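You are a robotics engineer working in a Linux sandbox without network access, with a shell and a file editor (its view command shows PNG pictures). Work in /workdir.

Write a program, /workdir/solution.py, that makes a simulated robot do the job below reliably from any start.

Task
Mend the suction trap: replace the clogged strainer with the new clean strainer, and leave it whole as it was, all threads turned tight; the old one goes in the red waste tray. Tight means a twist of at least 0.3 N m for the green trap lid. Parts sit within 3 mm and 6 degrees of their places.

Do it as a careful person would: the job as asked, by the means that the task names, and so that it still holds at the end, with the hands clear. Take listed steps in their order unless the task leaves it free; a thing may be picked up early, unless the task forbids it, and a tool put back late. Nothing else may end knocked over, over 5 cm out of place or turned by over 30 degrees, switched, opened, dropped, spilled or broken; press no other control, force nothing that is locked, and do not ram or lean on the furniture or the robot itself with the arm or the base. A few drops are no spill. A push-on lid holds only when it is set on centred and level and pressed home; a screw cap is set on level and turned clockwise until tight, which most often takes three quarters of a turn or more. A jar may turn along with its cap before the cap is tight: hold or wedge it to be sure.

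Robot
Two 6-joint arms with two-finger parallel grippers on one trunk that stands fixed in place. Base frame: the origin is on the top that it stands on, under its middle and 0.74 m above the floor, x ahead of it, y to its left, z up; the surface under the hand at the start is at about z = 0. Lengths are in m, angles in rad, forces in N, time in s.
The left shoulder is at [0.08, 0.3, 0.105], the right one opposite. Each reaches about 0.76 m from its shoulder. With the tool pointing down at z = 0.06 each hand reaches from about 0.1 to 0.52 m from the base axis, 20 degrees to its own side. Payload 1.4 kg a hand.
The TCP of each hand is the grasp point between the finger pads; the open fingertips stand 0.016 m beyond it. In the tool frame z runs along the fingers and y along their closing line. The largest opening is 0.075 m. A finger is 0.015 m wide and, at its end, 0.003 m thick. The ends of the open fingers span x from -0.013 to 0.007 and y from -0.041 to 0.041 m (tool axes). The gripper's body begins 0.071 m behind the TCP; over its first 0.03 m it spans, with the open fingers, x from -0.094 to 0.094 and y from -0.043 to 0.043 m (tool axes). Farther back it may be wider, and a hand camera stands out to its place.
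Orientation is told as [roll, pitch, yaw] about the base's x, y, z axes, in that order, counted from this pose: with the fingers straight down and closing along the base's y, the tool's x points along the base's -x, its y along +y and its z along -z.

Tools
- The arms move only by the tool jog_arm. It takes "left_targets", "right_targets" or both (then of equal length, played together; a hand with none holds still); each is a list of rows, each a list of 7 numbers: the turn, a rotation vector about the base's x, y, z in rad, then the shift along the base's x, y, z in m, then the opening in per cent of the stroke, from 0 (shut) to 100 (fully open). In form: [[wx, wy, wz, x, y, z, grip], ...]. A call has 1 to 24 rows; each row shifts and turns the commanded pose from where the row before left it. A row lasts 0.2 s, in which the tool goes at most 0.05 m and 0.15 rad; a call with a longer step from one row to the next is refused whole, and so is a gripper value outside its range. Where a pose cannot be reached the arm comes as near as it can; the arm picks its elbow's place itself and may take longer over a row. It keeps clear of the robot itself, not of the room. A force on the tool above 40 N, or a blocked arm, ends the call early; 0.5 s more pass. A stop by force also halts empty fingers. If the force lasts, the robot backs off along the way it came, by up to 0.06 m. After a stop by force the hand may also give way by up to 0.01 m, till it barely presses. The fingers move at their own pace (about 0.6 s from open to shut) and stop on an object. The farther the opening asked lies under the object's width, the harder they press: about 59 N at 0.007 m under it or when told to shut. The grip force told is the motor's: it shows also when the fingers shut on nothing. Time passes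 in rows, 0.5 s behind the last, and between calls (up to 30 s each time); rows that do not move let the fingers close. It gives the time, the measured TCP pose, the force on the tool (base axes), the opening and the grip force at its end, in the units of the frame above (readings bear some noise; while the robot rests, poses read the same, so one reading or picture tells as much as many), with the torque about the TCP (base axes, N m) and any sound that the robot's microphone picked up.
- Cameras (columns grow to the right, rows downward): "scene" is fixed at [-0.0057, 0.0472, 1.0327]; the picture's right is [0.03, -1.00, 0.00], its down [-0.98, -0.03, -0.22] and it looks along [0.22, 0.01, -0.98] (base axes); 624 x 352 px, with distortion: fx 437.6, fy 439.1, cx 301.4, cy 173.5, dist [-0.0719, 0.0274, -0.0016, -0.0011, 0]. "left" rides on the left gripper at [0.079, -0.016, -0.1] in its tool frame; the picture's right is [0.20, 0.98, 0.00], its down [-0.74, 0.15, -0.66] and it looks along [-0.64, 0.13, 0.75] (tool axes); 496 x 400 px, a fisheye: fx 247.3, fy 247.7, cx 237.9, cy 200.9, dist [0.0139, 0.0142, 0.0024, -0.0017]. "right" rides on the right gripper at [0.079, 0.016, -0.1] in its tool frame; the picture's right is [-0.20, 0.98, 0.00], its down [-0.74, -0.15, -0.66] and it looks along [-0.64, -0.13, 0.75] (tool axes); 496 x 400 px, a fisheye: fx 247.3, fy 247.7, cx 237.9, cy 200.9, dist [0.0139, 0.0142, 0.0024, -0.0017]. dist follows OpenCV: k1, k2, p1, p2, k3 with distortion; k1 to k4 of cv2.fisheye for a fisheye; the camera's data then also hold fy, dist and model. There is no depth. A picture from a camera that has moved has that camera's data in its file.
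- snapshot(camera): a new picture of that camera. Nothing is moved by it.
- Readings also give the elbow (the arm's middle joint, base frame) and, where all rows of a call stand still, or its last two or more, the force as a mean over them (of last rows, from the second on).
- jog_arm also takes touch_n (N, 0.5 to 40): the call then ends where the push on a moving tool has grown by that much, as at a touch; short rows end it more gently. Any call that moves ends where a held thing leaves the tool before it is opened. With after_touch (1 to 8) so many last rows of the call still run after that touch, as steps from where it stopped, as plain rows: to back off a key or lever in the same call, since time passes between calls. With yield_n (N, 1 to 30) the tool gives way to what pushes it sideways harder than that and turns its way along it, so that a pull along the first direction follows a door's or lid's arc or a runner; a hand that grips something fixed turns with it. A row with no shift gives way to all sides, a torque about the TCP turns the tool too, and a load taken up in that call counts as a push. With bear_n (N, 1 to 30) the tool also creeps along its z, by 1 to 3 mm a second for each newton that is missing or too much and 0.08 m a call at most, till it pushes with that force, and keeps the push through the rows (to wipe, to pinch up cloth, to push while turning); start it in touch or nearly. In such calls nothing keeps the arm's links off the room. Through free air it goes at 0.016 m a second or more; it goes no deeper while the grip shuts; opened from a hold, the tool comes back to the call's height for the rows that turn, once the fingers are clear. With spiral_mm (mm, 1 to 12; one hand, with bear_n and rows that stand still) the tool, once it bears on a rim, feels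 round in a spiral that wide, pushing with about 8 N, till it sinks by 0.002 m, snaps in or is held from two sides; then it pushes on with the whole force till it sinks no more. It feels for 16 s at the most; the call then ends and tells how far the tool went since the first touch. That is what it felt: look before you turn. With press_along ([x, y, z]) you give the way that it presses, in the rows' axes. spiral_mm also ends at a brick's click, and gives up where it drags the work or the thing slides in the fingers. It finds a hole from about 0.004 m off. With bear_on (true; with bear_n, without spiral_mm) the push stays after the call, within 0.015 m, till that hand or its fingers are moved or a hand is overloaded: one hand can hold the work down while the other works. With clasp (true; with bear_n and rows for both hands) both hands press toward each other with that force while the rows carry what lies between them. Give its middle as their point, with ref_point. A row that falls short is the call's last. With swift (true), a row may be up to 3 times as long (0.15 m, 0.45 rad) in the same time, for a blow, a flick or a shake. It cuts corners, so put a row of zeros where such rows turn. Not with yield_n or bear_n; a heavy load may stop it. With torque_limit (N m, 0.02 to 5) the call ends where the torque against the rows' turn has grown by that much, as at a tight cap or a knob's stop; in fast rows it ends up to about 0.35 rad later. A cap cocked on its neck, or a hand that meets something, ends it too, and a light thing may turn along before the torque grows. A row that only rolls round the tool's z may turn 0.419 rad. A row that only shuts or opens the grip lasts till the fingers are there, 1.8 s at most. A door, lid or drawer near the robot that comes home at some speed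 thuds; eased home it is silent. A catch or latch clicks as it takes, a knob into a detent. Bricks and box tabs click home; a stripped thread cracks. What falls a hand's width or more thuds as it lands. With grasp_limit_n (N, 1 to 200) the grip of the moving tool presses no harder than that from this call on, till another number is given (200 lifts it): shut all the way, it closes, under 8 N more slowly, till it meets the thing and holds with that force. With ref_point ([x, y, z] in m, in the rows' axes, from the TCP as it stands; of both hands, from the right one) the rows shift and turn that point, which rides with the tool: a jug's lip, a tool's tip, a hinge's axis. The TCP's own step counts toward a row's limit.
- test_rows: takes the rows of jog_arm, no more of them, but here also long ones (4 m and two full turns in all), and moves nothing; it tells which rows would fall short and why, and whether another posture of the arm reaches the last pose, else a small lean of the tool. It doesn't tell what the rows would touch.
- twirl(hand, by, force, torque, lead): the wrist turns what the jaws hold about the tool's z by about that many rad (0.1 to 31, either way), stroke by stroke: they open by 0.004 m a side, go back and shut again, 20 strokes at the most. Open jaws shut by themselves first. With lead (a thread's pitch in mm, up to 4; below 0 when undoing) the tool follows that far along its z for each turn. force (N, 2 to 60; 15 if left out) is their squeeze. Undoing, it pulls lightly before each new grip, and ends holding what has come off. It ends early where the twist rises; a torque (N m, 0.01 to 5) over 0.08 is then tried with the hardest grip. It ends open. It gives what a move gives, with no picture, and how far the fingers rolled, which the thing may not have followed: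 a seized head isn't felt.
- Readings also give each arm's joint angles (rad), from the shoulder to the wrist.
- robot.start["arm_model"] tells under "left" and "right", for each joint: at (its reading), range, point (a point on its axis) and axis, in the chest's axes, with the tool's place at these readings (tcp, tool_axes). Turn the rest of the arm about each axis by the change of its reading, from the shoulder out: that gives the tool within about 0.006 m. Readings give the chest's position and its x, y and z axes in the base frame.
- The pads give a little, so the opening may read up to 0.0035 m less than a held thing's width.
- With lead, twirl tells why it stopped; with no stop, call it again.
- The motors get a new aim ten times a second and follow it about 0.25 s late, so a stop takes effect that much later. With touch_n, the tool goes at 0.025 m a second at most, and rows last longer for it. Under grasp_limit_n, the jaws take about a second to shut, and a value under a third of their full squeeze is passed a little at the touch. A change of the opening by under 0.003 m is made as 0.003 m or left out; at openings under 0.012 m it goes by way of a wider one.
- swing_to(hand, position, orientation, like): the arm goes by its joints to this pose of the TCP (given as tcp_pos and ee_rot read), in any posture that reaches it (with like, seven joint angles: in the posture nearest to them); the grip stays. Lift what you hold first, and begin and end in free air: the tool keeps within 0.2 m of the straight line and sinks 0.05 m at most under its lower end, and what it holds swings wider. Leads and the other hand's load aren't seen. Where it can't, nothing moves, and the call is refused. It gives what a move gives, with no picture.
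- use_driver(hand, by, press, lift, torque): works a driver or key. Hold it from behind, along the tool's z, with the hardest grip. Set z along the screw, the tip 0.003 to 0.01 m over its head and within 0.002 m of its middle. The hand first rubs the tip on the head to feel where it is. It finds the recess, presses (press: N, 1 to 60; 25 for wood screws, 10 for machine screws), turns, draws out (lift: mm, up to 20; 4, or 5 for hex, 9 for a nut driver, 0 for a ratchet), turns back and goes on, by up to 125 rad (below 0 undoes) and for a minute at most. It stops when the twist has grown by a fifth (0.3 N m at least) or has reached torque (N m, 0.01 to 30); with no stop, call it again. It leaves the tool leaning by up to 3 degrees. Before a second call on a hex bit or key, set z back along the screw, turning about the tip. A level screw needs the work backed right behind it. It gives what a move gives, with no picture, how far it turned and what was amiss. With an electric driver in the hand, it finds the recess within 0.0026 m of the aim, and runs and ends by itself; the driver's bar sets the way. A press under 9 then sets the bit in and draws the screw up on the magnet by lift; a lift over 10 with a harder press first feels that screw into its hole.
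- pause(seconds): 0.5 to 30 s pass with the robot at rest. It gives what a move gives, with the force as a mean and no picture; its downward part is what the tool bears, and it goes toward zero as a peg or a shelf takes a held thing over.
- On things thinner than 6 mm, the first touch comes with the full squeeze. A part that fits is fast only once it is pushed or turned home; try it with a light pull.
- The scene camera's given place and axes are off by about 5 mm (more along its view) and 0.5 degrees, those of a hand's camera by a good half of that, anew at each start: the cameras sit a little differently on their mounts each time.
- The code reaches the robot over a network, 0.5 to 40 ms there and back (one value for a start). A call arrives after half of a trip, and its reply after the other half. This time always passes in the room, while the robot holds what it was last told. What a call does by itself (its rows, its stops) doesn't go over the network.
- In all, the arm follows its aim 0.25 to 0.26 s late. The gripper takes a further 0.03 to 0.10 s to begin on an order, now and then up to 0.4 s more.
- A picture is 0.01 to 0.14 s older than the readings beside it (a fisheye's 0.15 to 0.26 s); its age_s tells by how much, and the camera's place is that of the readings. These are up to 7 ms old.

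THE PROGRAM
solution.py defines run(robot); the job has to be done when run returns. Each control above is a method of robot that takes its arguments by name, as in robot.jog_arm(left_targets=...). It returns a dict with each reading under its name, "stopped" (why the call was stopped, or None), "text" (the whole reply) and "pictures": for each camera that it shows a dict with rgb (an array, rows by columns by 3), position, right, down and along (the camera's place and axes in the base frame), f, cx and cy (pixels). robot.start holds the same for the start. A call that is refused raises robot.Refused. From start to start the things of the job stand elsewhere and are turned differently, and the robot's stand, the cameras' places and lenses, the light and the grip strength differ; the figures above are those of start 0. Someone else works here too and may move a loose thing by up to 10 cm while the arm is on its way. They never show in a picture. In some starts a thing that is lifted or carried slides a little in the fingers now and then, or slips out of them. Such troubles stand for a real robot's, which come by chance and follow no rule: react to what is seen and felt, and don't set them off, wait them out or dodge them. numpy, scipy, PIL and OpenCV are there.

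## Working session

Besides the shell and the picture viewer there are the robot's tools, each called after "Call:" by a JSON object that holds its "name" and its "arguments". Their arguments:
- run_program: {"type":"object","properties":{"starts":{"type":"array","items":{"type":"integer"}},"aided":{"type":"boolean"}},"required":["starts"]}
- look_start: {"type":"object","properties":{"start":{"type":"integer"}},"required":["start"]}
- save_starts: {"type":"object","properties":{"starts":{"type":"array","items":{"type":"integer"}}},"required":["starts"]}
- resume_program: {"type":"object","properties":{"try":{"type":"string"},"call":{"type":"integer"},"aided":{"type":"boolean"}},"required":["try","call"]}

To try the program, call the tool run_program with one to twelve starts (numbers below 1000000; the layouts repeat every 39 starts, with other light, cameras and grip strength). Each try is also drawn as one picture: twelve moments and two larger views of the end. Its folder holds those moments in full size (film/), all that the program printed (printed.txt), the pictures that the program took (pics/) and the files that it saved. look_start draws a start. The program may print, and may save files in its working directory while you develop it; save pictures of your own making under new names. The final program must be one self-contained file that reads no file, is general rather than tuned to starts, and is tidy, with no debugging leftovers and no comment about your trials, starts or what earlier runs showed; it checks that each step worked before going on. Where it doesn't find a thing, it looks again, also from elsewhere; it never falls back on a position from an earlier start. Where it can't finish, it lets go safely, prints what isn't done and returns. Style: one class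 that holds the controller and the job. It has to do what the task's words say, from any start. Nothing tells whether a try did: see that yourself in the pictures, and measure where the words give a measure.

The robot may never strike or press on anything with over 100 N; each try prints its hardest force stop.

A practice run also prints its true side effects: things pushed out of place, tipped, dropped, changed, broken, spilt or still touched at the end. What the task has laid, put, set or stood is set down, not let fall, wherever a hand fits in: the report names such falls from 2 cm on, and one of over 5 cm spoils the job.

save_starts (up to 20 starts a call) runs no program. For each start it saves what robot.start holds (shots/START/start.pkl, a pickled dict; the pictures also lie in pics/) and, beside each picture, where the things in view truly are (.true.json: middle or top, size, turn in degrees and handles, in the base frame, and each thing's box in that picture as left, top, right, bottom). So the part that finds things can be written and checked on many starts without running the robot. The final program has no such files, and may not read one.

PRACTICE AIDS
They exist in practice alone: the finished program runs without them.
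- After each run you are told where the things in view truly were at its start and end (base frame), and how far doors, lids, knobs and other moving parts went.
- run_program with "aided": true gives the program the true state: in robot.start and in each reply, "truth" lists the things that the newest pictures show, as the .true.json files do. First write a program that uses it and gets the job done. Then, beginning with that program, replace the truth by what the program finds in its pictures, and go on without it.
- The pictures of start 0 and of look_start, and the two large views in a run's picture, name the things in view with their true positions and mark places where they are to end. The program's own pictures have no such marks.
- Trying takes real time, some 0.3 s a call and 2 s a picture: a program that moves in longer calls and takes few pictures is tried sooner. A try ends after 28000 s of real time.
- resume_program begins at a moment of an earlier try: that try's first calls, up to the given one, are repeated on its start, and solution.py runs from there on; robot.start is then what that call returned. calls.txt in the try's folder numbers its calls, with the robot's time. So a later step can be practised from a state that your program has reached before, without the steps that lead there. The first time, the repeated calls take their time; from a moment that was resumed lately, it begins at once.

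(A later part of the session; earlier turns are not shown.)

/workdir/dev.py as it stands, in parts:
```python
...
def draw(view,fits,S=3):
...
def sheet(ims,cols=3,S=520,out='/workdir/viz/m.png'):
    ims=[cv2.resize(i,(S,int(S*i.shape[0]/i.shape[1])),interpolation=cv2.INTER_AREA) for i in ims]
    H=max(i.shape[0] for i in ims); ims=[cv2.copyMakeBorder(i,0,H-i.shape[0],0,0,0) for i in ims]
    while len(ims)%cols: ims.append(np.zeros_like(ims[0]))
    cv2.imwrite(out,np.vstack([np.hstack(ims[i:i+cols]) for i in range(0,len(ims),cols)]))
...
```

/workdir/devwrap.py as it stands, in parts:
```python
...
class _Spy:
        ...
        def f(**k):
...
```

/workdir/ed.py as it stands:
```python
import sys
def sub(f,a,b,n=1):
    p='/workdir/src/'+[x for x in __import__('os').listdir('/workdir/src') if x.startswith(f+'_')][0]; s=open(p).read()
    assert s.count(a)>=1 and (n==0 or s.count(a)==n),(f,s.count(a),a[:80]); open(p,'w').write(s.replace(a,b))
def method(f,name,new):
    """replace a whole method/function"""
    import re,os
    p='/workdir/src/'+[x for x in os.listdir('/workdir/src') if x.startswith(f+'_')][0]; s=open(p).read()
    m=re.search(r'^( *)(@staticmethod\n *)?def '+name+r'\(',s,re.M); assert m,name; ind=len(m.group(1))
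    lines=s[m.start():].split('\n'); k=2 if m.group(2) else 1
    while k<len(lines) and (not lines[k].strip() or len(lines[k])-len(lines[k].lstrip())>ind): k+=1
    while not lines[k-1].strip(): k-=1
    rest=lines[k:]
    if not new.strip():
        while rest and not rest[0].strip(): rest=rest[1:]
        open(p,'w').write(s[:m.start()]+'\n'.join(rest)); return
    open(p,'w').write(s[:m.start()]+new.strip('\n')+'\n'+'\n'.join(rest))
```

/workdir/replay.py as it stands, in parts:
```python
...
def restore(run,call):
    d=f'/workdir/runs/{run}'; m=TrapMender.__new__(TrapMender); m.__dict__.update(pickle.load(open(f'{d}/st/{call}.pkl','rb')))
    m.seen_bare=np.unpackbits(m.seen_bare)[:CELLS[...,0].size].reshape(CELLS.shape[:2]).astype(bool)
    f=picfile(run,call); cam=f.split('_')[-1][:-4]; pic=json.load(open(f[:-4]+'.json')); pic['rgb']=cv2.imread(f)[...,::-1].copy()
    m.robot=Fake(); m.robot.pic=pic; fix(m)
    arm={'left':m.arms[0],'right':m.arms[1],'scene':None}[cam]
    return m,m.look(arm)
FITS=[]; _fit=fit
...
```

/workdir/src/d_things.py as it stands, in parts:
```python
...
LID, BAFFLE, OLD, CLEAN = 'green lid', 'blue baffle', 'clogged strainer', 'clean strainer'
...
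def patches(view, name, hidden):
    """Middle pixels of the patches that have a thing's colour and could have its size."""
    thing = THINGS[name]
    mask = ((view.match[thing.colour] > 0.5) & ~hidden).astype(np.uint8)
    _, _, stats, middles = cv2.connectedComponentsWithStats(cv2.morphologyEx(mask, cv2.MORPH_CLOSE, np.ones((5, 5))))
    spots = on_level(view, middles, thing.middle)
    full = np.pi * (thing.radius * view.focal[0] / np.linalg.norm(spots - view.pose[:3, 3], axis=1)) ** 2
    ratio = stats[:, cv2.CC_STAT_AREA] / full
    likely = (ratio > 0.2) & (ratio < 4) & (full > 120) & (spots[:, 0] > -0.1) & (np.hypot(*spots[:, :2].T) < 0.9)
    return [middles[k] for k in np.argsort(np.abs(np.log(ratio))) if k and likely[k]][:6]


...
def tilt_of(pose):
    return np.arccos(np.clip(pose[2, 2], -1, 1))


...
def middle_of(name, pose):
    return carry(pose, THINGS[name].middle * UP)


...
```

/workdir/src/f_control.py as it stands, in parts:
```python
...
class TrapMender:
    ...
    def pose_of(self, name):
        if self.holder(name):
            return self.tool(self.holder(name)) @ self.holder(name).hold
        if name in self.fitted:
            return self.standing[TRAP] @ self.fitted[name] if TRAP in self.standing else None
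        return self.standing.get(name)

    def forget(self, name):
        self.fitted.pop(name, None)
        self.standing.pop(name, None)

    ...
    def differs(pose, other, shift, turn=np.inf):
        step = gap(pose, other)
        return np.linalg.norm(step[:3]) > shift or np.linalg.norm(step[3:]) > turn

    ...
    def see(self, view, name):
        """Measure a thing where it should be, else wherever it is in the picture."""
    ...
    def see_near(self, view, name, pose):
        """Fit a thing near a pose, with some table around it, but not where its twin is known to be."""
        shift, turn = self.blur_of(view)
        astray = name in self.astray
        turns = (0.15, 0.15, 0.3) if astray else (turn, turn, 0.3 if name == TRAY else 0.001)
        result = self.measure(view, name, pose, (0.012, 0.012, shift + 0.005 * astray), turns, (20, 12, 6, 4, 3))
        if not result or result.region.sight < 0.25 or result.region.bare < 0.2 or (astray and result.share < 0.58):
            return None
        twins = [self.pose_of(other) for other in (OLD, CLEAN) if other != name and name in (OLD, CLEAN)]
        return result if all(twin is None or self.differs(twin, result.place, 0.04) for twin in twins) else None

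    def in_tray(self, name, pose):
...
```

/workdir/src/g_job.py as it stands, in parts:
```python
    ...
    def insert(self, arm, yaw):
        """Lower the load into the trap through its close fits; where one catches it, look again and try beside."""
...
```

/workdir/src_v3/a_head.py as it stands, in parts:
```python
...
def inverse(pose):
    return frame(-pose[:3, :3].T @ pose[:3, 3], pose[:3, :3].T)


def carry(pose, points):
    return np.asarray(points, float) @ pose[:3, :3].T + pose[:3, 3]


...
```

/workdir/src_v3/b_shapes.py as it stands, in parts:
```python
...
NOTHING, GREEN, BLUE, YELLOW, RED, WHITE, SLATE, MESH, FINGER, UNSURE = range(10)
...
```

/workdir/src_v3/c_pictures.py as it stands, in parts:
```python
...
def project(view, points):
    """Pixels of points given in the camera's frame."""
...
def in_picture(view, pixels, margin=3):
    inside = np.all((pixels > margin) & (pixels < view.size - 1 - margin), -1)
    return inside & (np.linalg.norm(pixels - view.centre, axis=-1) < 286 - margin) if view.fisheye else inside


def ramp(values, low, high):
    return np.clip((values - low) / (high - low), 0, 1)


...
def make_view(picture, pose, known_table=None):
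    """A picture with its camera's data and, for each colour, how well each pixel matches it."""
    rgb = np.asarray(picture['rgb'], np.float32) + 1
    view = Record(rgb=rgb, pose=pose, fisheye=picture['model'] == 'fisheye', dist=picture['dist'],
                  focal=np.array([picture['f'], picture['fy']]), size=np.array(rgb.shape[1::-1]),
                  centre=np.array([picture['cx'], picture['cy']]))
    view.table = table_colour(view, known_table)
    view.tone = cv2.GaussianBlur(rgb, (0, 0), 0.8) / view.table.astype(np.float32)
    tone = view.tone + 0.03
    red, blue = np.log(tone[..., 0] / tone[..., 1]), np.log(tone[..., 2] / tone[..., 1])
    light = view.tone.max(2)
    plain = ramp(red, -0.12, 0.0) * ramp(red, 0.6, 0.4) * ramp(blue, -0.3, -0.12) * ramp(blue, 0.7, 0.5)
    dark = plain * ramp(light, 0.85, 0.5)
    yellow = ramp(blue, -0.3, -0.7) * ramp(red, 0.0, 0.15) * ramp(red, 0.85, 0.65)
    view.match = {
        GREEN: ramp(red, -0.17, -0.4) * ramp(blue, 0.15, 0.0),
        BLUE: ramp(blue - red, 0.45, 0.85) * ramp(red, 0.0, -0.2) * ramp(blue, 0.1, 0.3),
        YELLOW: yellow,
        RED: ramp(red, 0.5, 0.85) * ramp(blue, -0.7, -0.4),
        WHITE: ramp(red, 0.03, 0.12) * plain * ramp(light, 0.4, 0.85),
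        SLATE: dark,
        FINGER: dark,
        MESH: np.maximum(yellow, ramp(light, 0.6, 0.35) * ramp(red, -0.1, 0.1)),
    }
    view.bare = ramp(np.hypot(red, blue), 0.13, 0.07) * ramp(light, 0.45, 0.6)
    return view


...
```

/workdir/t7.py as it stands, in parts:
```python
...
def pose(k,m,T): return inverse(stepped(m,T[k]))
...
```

```bash
cd /workdir && cat > t35.py <<'EOF'
from replay import *
ims=[]
for run,c in [('027_start21',c) for c in (145,158,169,174,178,198)]+[('027_start14',c) for c in (140,151,170)]:
    m,v=restore(run,c); FITS.clear()
    tr={'027_start21':(0.363,-0.038),'027_start14':(0.343,0.196)}[run]
    if c==178: tr=(.289,.234)
    px=project(v,carry(inverse(v.pose),(*tr,.03))); r=int(0.075*247/np.linalg.norm(v.pose[:3,3]-(*tr,.03)))
    m.see(v,OLD); f=max(FITS,key=lambda f:f.share) if FITS else None
    im=cv2.copyMakeBorder(draw(v,[f] if f else []),900,900,900,900,0); x,y=(px*3+900).astype(int); r*=3
    im=cv2.resize(im[max(y-r,0):y+r,max(x-r,0):x+r],(330,330),interpolation=cv2.INTER_AREA); cv2.putText(im,f'{c} {f.share if f else 0:.2f}',(5,20),0,.6,(0,255,255),2); ims.append(im)
sheet(ims,3,330)
EOF
python3 t35.py
```

```text
(no output)
```

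View /workdir/viz/m.png

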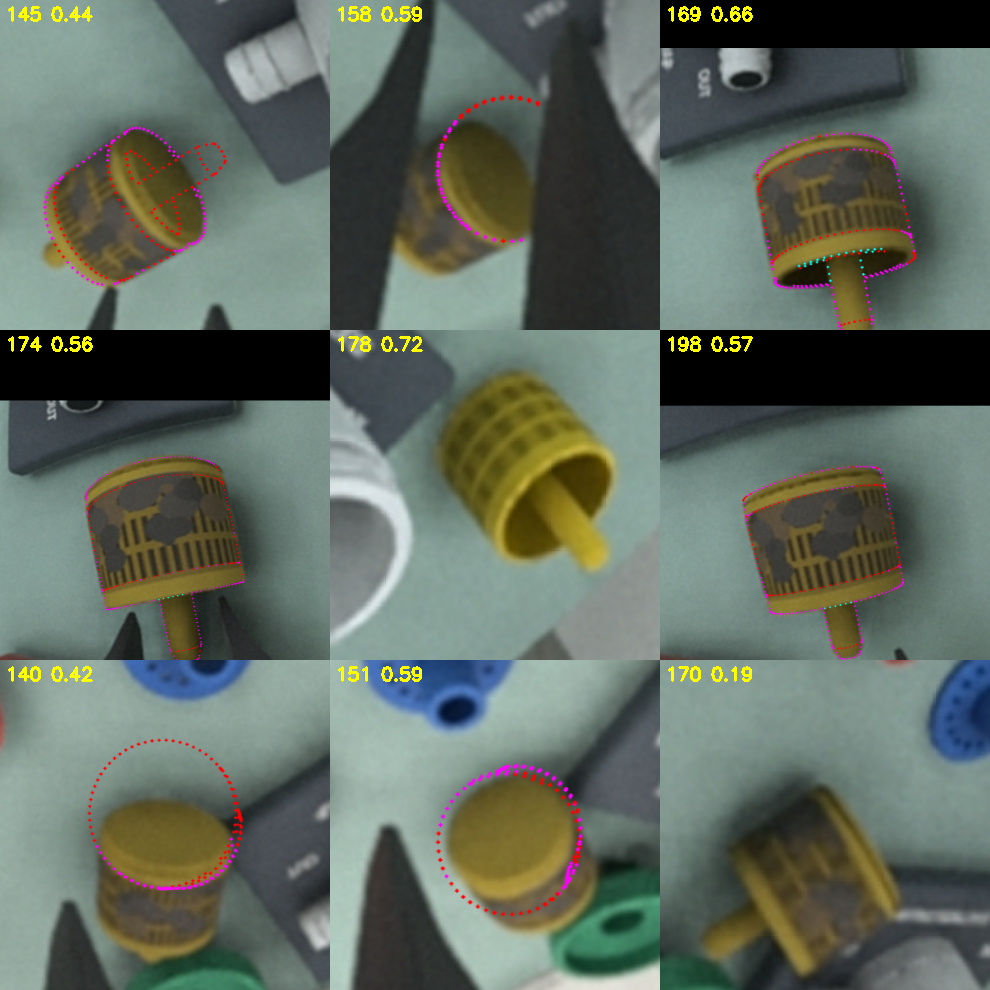

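```bash
cd /workdir && cat > /tmp/p.py <<'EOF'
import sys; sys.path.insert(0,'/workdir')
from ed import *
sub('c','''        MESH: np.maximum(yellow, ramp(light, 0.6, 0.35) * ramp(red, -0.1, 0.1)),
''','''        MESH: np.maximum(yellow, ramp(light, 0.6, 0.35) * ramp(red, -0.1, 0.1) + warm),
''')
sub('c','''    view.match = {
''','''    warm = ramp(red - blue, 0.0, 0.12) * ramp(red, 0.04, 0.14) * ramp(light, 0.95, 0.7) * ramp(light, 0.35, 0.6)
    view.match = {
''')
sub('d','''    _, _, stats, middles = cv2.connectedComponentsWithStats(cv2.morphologyEx(mask, cv2.MORPH_CLOSE, np.ones((5, 5))))
''','''    bridge = np.ones((int(0.008 * view.focal[0] / view.pose[2, 3]) * 2 + 1,) * 2)
    _, _, stats, middles = cv2.connectedComponentsWithStats(cv2.morphologyEx(mask, cv2.MORPH_CLOSE, bridge))
''')
sub('f','''        twins = [self.pose_of(other) for other in (OLD, CLEAN) if other != name and name in (OLD, CLEAN)]
        return result if all(twin is None or self.differs(twin, result.place, 0.04) for twin in twins) else None
''','''        twin = {OLD: CLEAN, CLEAN: OLD}.get(name)
        if twin and self.pose_of(twin) is not None:
            if np.hypot(*(middle_of(twin, self.pose_of(twin)) - middle_of(name, result.place))[:2]) < 0.045:
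                return None
        return result
''')
EOF
python3 /tmp/p.py; cat > t36.py <<'EOF'
from replay import *
import re
for run,lo,hi,tr in (('027_start21',142,215,(0.363,-0.038)),('027_start14',137,212,(.343,.196))):
    for l in open(f'runs/{run}/log.txt'):
        w=l.split()
        if len(w)>5 and w[2]=='see' and w[3]=='clogged' and lo<int(w[0])<hi:
            c=int(w[0]); m,v=restore(run,c); FITS.clear()
            if not v.arm: continue
            m.forget(OLD); m.astray[OLD]=0
            px=project(v,carry(inverse(v.pose),(*tr,.03)))
            ok=m.see(v,OLD); p=m.pose_of(OLD)
            print(c,v.arm.side[0],int(in_picture(v,px,25)),'%.2f'%max([f.share for f in FITS]+[0]),ok and ((1000*(middle_of(OLD,p)[:2]-tr)).round(),int(np.degrees(tilt_of(p)))),end=' | ')
    print()
EOF
python3 t36.py
```

```text
145 l 1 0.96 (array([  7., -39.]), 89) | 151 r 0 0.15 False | 153 r 0 0.00 False | 156 l 1 0.83 (array([  6., -37.]), 89) | 158 l 1 0.85 (array([  5., -39.]), 89) | 163 r 1 0.83 (array([  4., -29.]), 89) | 169 r 1 0.93 (array([ -1., -31.]), 89) | 171 r 1 0.88 (array([ -1., -29.]), 89) | 174 r 1 0.73 (array([ -1., -29.]), 89) | 178 r 1 0.94 (array([  5., -30.]), 89) | 184 l 1 0.00 False | 187 l 1 0.81 (array([  4., -37.]), 89) | 192 r 1 0.96 (array([ -2., -32.]), 89) | 196 r 1 0.90 (array([ -2., -29.]), 89) | 198 r 1 0.77 (array([ -2., -30.]), 89) | 202 r 1 0.95 (array([  6., -30.]), 89) | 207 l 1 0.00 False | 210 l 1 0.83 (array([  4., -37.]), 89) | 214 r 1 0.94 (array([ -3., -33.]), 89) | 
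140 l 1 0.64 (array([18., -6.]), 89) | 145 l 0 0.20 False | 147 l 0 0.92 (array([ 38., -11.]), 89) | 149 l 1 0.67 (array([19., -5.]), 89) | 151 l 1 0.89 (array([35., -8.]), 89) | 159 r 1 0.58 False | 164 l 1 0.96 (array([ 38., -11.]), 89) | 170 r 1 0.20 False | 173 r 1 0.83 (array([41., -6.]), 89) | 176 r 1 0.78 (array([42., -8.]), 89) | 180 r 1 0.60 (array([40., -8.]), 89) | 185 l 1 0.95 (array([38., -9.]), 89) | 191 r 1 0.81 (array([37., -5.]), 89) | 194 r 1 0.85 (array([43., -5.]), 89) | 197 r 1 0.77 (array([43., -6.]), 89) | 200 r 1 0.68 (array([42., -6.]), 89) | 205 l 1 0.72 (array([19., -6.]), 89) | 211 r 1 0.83 (array([39., -4.]), 89) | 
```

```bash
cd /workdir && wc -l src/*.py && cat src/a_head.py src/b_shapes.py src/c_pictures.py
```

```text
   58 src/a_head.py
   90 src/b_shapes.py
  177 src/c_pictures.py
  299 src/d_things.py
  686 src/f_control.py
  482 src/g_job.py
 1792 total
"""Mend the suction trap: lid off, baffle out, change the strainer, baffle in, lid on and tight."""
from types import SimpleNamespace as Record

import cv2
import numpy as np
from scipy.spatial.transform import Rotation

UP = np.array([0.0, 0.0, 1.0])
TOOL_DOWN = np.diag([-1.0, 1.0, -1.0])


# ---------------------------------------------------------------- rigid motions

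def frame(place=(0, 0, 0), turn=(0, 0, 0)):
    """4 x 4 pose from a place and a rotation vector or matrix."""
    pose = np.eye(4)
    turn = np.asarray(turn, float)
    pose[:3, :3] = turn if turn.ndim == 2 else cv2.Rodrigues(turn)[0]
    pose[:3, 3] = place
    return pose


def inverse(pose):
    return frame(-pose[:3, :3].T @ pose[:3, 3], pose[:3, :3].T)


def carry(pose, points):
    return np.asarray(points, float) @ pose[:3, :3].T + pose[:3, 3]


def unit(vectors):
    return vectors / (np.linalg.norm(vectors, axis=-1, keepdims=True) + 1e-12)


def gap(start, end):
    """Shift and rotation vector that lead from one pose to another."""
    turn = Rotation.from_matrix(end[:3, :3] @ start[:3, :3].T).as_rotvec()
    return np.r_[end[:3, 3] - start[:3, 3], turn]


def stepped(pose, step):
    """The pose shifted by step[:3] and turned about its own origin by step[3:]."""
    return frame(pose[:3, 3] + step[:3], frame(turn=step[3:])[:3, :3] @ pose[:3, :3])


def swung(pose, point, turn):
    """The pose turned about a point."""
    return frame(point, turn) @ frame(-np.asarray(point)) @ pose


def arc(start, end):
    """Rotation vector of the shortest turn from one direction to another."""
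    axis = np.cross(start, end)
    return unit(axis) * np.arctan2(np.linalg.norm(axis), np.dot(start, end))


def wrapped(angle):
    return (angle + np.pi) % (2 * np.pi) - np.pi


# ---------------------------------------------------------------- shapes

NOTHING, GREEN, BLUE, YELLOW, RED, WHITE, SLATE, MESH, FINGER, UNSURE = range(10)


def turned(colours, profile, place=np.eye(4)):
    """Solid of revolution from (radius, height) pairs in mm, with a colour for each face."""
    profile = np.reshape(profile, (-1, 2)) / 1000
    return Record(profile=profile, place=place, colours=np.resize(colours, len(profile) - 1))


def tapered(colour, low, high, place=np.eye(4)):
    """Convex solid between two rectangles, each (z, least x, most x, least y, most y) in mm."""
    corners = np.array([[r[i], r[j], r[0]] for r in (low, high)
                        for i, j in ((1, 3), (2, 3), (2, 4), (1, 4))]) / 1000
    faces = corners[[(0, 1, 2), (4, 5, 6), (0, 1, 4), (1, 2, 5), (2, 3, 6), (3, 0, 7)]]
    normals = unit(np.cross(faces[:, 1] - faces[:, 0], faces[:, 2] - faces[:, 0]))
    normals *= np.sign(np.sum(normals * (faces[:, 0] - corners.mean(0)), 1))[:, None]
    edges = [(k + i, k + (i + 1) % 4) for k in (0, 4) for i in range(4)] + [(i, i + 4) for i in range(4)]
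    return Record(profile=None, place=place, colours=np.full(6, colour), normals=normals,
                  levels=np.sum(normals * faces[:, 0], 1), edges=corners[edges])


def meet(solid, eye, rays):
    """Distance along each ray to a solid and the face that is met, all in the solid's frame."""
    with np.errstate(all='ignore'):
        if solid.profile is None:
            rate = rays @ solid.normals.T
            reach = (solid.levels - solid.normals @ eye) / rate
            enter = np.where(rate < 0, reach, -np.inf)
            leave = np.where(rate >= 0, reach, np.inf).min(1)
            near = enter.max(1)
            return np.where((near < leave) & (near > 0), near, np.inf), enter.argmax(1)
        (r0, z0), (dr, dz) = solid.profile[:-1].T, np.diff(solid.profile, axis=0).T
        flat = np.abs(dz) < 1e-6
        rise, spread = rays[:, 2:], np.sum(rays[:, :2] ** 2, 1, keepdims=True)
        drift, off = rays[:, :2] @ eye[:2, None], eye[:2] @ eye[:2]
        slope = dr / np.where(flat, 1, dz)
        radius = r0 + slope * (eye[2] - z0)
        a, b = spread - (slope * rise) ** 2, drift - radius * slope * rise
        root = np.sqrt(b * b - a * (off - radius ** 2))
        near = np.full(a.shape, np.inf)
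        for sign in (-1, 1):
            reach = np.where(flat, (z0 - eye[2]) / rise, (sign * root - b) / a)
            share = np.where(flat, (np.sqrt(off + reach * (2 * drift + reach * spread)) - r0) / dr,
                             (eye[2] + reach * rise - z0) / dz)
            near = np.where((share >= 0) & (share <= 1) & (reach > 0) & (reach < near), reach, near)
        return near.min(1), near.argmin(1)


def cast(scene, rays):
    """Distance, colour and face that camera rays meet in a list of (shape, pose in the camera)."""
    near = np.full(len(rays), np.inf)
    colour, face = np.zeros((2, len(rays)), int)
    solids = [(solid, pose) for shape, pose in scene for solid in shape]
    for number, (solid, pose) in enumerate(solids, 1):
        back = inverse(pose @ solid.place)
        reach, met = meet(solid, back[:3, 3], rays @ back[:3, :3].T)
        front = reach < near
        near[front], colour[front], face[front] = reach[front], solid.colours[met[front]], 100 * number + met[front]
    return near, colour, face


def contours(shape, eye, pitch):
    """Points and tangents on all creases and outlines of a shape that is seen from an eye."""
    points, tangents = [], []
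    for solid in shape:
        own = []
        if solid.profile is None:
            lines = list(solid.edges)
        else:
            lines, seen = [], carry(inverse(solid.place), eye)
            for radius, height in solid.profile[solid.profile[:, 0] > 0]:
                angle = np.linspace(0, 2 * np.pi, int(2 * np.pi * radius / pitch) + 4, endpoint=False)
                cos, sin = np.cos(angle), np.sin(angle)
                own.append((np.c_[radius * cos, radius * sin, height + 0 * cos], np.c_[-sin, cos, 0 * cos]))
            for (r0, z0), (r1, z1) in zip(solid.profile, solid.profile[1:]):
                if abs(z1 - z0) > pitch:
                    cos = (r0 + (r1 - r0) / (z1 - z0) * (seen[2] - z0)) / (np.hypot(*seen[:2]) + 1e-9)
                    for angle in np.arctan2(seen[1], seen[0]) + np.array([-1, 1]) * np.arccos(np.clip(cos, -1, 1)):
                        lines.append([(r * np.cos(angle), r * np.sin(angle), z) for r, z in ((r0, z0), (r1, z1))])
        for start, end in np.reshape(lines, (-1, 2, 3)):
            count = int(np.linalg.norm(end - start) / pitch)
            share = (np.arange(count)[:, None] + 0.5) / max(count, 1)
            own.append((start + share * (end - start), np.tile(unit(end - start), (count, 1))))
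        points.append(carry(solid.place, np.vstack([p for p, _ in own])))
        tangents.append(np.vstack([t for _, t in own]) @ solid.place[:3, :3].T)
    return np.vstack(points), np.vstack(tangents)


# ---------------------------------------------------------------- pictures

def project(view, points):
    """Pixels of points given in the camera's frame."""
    x, y, z = np.moveaxis(points, -1, 0)
    k = view.dist
    if view.fisheye:
        radius = np.hypot(x, y) + 1e-12
        angle = np.arctan2(radius, z)
        scale = angle * np.polyval([k[3], k[2], k[1], k[0], 1], angle ** 2) / radius
        x, y = x * scale, y * scale
    else:
        x, y = (np.clip(v / np.maximum(z, 1e-3), -1.2, 1.2) for v in (x, y))
        square = x * x + y * y
        scale = np.polyval([k[4], k[1], k[0], 1], square)
        x, y = (x * scale + 2 * k[2] * x * y + k[3] * (square + 2 * x * x),
                y * scale + 2 * k[3] * x * y + k[2] * (square + 2 * y * y))
    return np.stack([x, y], -1) * view.focal + view.centre


def unproject(view, pixels):
    """Unit rays of pixels in the camera's frame."""
    wanted = (np.asarray(pixels, float) - view.centre) / view.focal
    guess = wanted.copy()
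    for _ in range(5):
        if view.fisheye:
            angle = np.linalg.norm(guess, axis=-1, keepdims=True)
            rays = np.concatenate([unit(guess) * np.sin(angle), np.cos(angle)], -1)
        else:
            rays = unit(np.concatenate([guess, np.ones_like(guess[..., :1])], -1))
        guess += 0.9 * (wanted - (project(view, rays) - view.centre) / view.focal)
    return rays


def sample(image, pixels):
    """Interpolated values of an image at an array of pixels."""
    flat = np.asarray(pixels, np.float32).reshape(-1, 2)
    padded = np.resize(flat, (len(flat) // 1000 + 1, 1000, 2))
    values = cv2.remap(image, padded, None, cv2.INTER_LINEAR, borderMode=cv2.BORDER_REPLICATE)
    return values.reshape(-1, *image.shape[2:])[:len(flat)].reshape(np.shape(pixels)[:-1] + image.shape[2:])


def in_picture(view, pixels, margin=3):
    inside = np.all((pixels > margin) & (pixels < view.size - 1 - margin), -1)
    return inside & (np.linalg.norm(pixels - view.centre, axis=-1) < 286 - margin) if view.fisheye else inside


def ramp(values, low, high):
    return np.clip((values - low) / (high - low), 0, 1)


def table_colour(view, known=None):
    """The colour of the table top, which all other colours are measured against."""
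    spots = np.mgrid[0.02:0.46:0.01, -0.3:0.7:0.01, 0:1].reshape(3, -1).T
    pixels = project(view, carry(inverse(view.pose), spots))
    colours = sample(cv2.blur(view.rgb, (5, 5)), pixels[in_picture(view, pixels)])
    red, blue = np.log(colours[:, [0, 2]] / colours[:, [1]]).T
    likely = (red < -0.06) & (red > -0.5) & (np.abs(blue) < 0.3) & (colours[:, 1] > 75)
    if known is not None:
        likely &= np.hypot(red - np.log(known[0] / known[1]), blue - np.log(known[2] / known[1])) < 0.07
    if likely.sum() < 40:
        return known if known is not None else np.array([150.0, 178.0, 160.0])
    return np.median(colours[likely], 0)


def make_view(picture, pose, known_table=None):
    """A picture with its camera's data and, for each colour, how well each pixel matches it."""
    rgb = np.asarray(picture['rgb'], np.float32) + 1
    view = Record(rgb=rgb, pose=pose, fisheye=picture['model'] == 'fisheye', dist=picture['dist'],
                  focal=np.array([picture['f'], picture['fy']]), size=np.array(rgb.shape[1::-1]),
                  centre=np.array([picture['cx'], picture['cy']]))
    view.table = table_colour(view, known_table)
    view.tone = cv2.GaussianBlur(rgb, (0, 0), 0.8) / view.table.astype(np.float32)
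    tone = view.tone + 0.03
    red, blue = np.log(tone[..., 0] / tone[..., 1]), np.log(tone[..., 2] / tone[..., 1])
    light = view.tone.max(2)
    plain = ramp(red, -0.12, 0.0) * ramp(red, 0.6, 0.4) * ramp(blue, -0.3, -0.12) * ramp(blue, 0.7, 0.5)
    dark = plain * ramp(light, 0.85, 0.5)
    yellow = ramp(blue, -0.3, -0.7) * ramp(red, 0.0, 0.15) * ramp(red, 0.85, 0.65)
    warm = ramp(red - blue, 0.0, 0.12) * ramp(red, 0.04, 0.14) * ramp(light, 0.95, 0.7) * ramp(light, 0.35, 0.6)
    view.match = {
        GREEN: ramp(red, -0.17, -0.4) * ramp(blue, 0.15, 0.0),
        BLUE: ramp(blue - red, 0.45, 0.85) * ramp(red, 0.0, -0.2) * ramp(blue, 0.1, 0.3),
        YELLOW: yellow,
        RED: ramp(red, 0.5, 0.85) * ramp(blue, -0.7, -0.4),
        WHITE: ramp(red, 0.03, 0.12) * plain * ramp(light, 0.4, 0.85),
        SLATE: dark,
        FINGER: dark,
        MESH: np.maximum(yellow, ramp(light, 0.6, 0.35) * ramp(red, -0.1, 0.1) + warm),
    }
    view.bare = ramp(np.hypot(red, blue), 0.13, 0.07) * ramp(light, 0.45, 0.6)
    return view


def expected_edges(view, shape, pose, others, spacing):
    """The edges that a shape should show: points on it, pixels, normals and both sides' colours."""
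    distance = np.linalg.norm(pose[:3, 3])
    own, tangents = contours(shape, inverse(pose)[:3, 3], max(0.001, spacing * distance / view.focal[0]))
    points = carry(pose, own)
    keep = cast([(shape, pose)], unit(points))[0] > np.linalg.norm(points, axis=1) - 0.002
    own, points, tangents = own[keep], points[keep], tangents[keep]
    pixels = project(view, points)
    along = unit(project(view, points + 1e-4 * tangents @ pose[:3, :3].T) - pixels)
    normals = np.c_[-along[:, 1], along[:, 0]]
    rays = unproject(view, pixels + np.array([-4, -1.2, 1.2, 4])[:, None, None] * normals).reshape(-1, 3)
    depth, colour, face = (a.reshape(4, -1) for a in cast([(shape, pose)] + others, rays))
    mine = (face > 0) & (face < 100 * len(shape) + 100)
    hidden = ~mine & (depth < np.linalg.norm(points, axis=1))
    hidden |= (colour == UNSURE) | (~mine & (colour == FINGER))
    keep = in_picture(view, pixels) & ~hidden.any(0) & (face[1] != face[2]) & (mine[1] | mine[2])
    clean = (colour[0] == colour[1]) & (colour[2] == colour[3])
    crease = colour[1] == colour[2]
    keep &= ~crease | (clean & (face[0] == face[1]) & (face[2] == face[3]))
    return Record(own=own[keep], pixels=pixels[keep], normals=normals[keep], crease=crease[keep],
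                  back=colour[1, keep], front=colour[2, keep], hidden=1 - keep.mean() if len(keep) else 1)


def find_edges(view, edges, reach):
    """How far along its normal each edge is found, and how clearly."""
    offsets = np.arange(-reach - 4, reach + 4.1, 0.5)
    spots = edges.pixels[:, None] + offsets[:, None] * edges.normals[:, None]
    tone = sample(view.tone, spots)
    level = np.zeros(spots.shape[:2], np.float32)
    for colour in set(edges.back) | set(edges.front):
        if colour in view.match:
            sign = (edges.front == colour) * 1.0 - (edges.back == colour)
            level[sign != 0] += sign[sign != 0, None] * sample(view.match[colour], spots[sign != 0])
    level[(edges.back != NOTHING) & (edges.front != NOTHING)] *= 0.7
    change = np.linalg.norm(tone[:, 2:] - tone[:, :-2], axis=2)
    rise = (level[:, 11:-5] + level[:, 14:-2] - level[:, 5:-11] - level[:, 2:-14]) / 2
    shading = change[:, 7:-7] / (tone[:, 8:-8].max(2) + 0.2)
    clarity = np.where(edges.crease[:, None], np.minimum(4 * shading, 0.6 + shading) * (reach <= 4), rise)
    rows = np.arange(len(spots))[:, None]
    best = np.argmax(clarity * np.exp(-0.5 * (offsets[8:-8] / reach) ** 2), 1)[:, None]
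    near = best + 7 + np.arange(-3, 4)
    steepest = near[rows, np.argmax(change[rows, near], 1)[:, None]] + np.arange(-2, 3)
    weights = change[rows, steepest]
    weights = np.maximum(weights - 0.5 * weights[:, 2:3], 1e-9)
    found = np.sum(weights * offsets[steepest + 1], 1) / weights.sum(1)
    return found, ramp(clarity[rows, best][:, 0], 0.2, 0.6)


def pixel_rates(view, points, normals, pivot):
    """How fast points move along picture normals as they are shifted and turned about a pivot."""
    pixels = project(view, points)
    shift = np.stack([np.sum((project(view, points + step) - pixels) * normals, 1) / 1e-5
                      for step in 1e-5 * np.eye(3)], 1)
    return np.c_[shift, np.cross(points - pivot, shift)]


def fit(view, shape, pose, doubt, others=(), reaches=(14, 8, 4, 3)):
    """Move a shape's pose in the camera's frame onto the edges in the picture.

    doubt is the covariance of the given pose. The result tells which share of the outline was found."""
    guess, trust = pose, np.linalg.inv(doubt)
    result = Record(pose=pose, share=0.0, count=0, doubt=doubt, edges=None)
    for reach in reaches:
        edges = expected_edges(view, shape, pose, list(others), 5 if reach > 4 else 3)
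        if len(edges.own) < 10:
            return Record(pose=pose, share=0.0, count=0, doubt=doubt, edges=None)
        found, clarity = find_edges(view, edges, reach)
        targets = edges.pixels + found[:, None] * edges.normals
        for width in np.geomspace(reach / 2, max(0.7, reach / 8), 5):
            points = carry(pose, edges.own)
            miss = np.sum((targets - project(view, points)) * edges.normals, 1)
            rates = pixel_rates(view, points, edges.normals, pose[:3, 3])
            weights = clarity * np.where(edges.crease, 0.3, 1) / (1 + (miss / width) ** 2) ** 2 / (1.5 * width) ** 2
            known = rates.T @ (weights[:, None] * rates) + trust
            pose = stepped(pose, np.linalg.solve(known, rates.T @ (weights * miss) + trust @ gap(pose, guess)))
        good = (clarity > 0.3) & (np.abs(miss) < 1.5)
        outline, creases = good[~edges.crease], 0.4 * good[edges.crease].sum()
        count = outline.sum() + creases
        edges.targets, edges.weights, edges.miss = targets, weights, miss
        result = Record(pose=pose, share=count / (len(outline) + creases + 1), count=count, doubt=np.linalg.inv(known), edges=edges)
    return result
```

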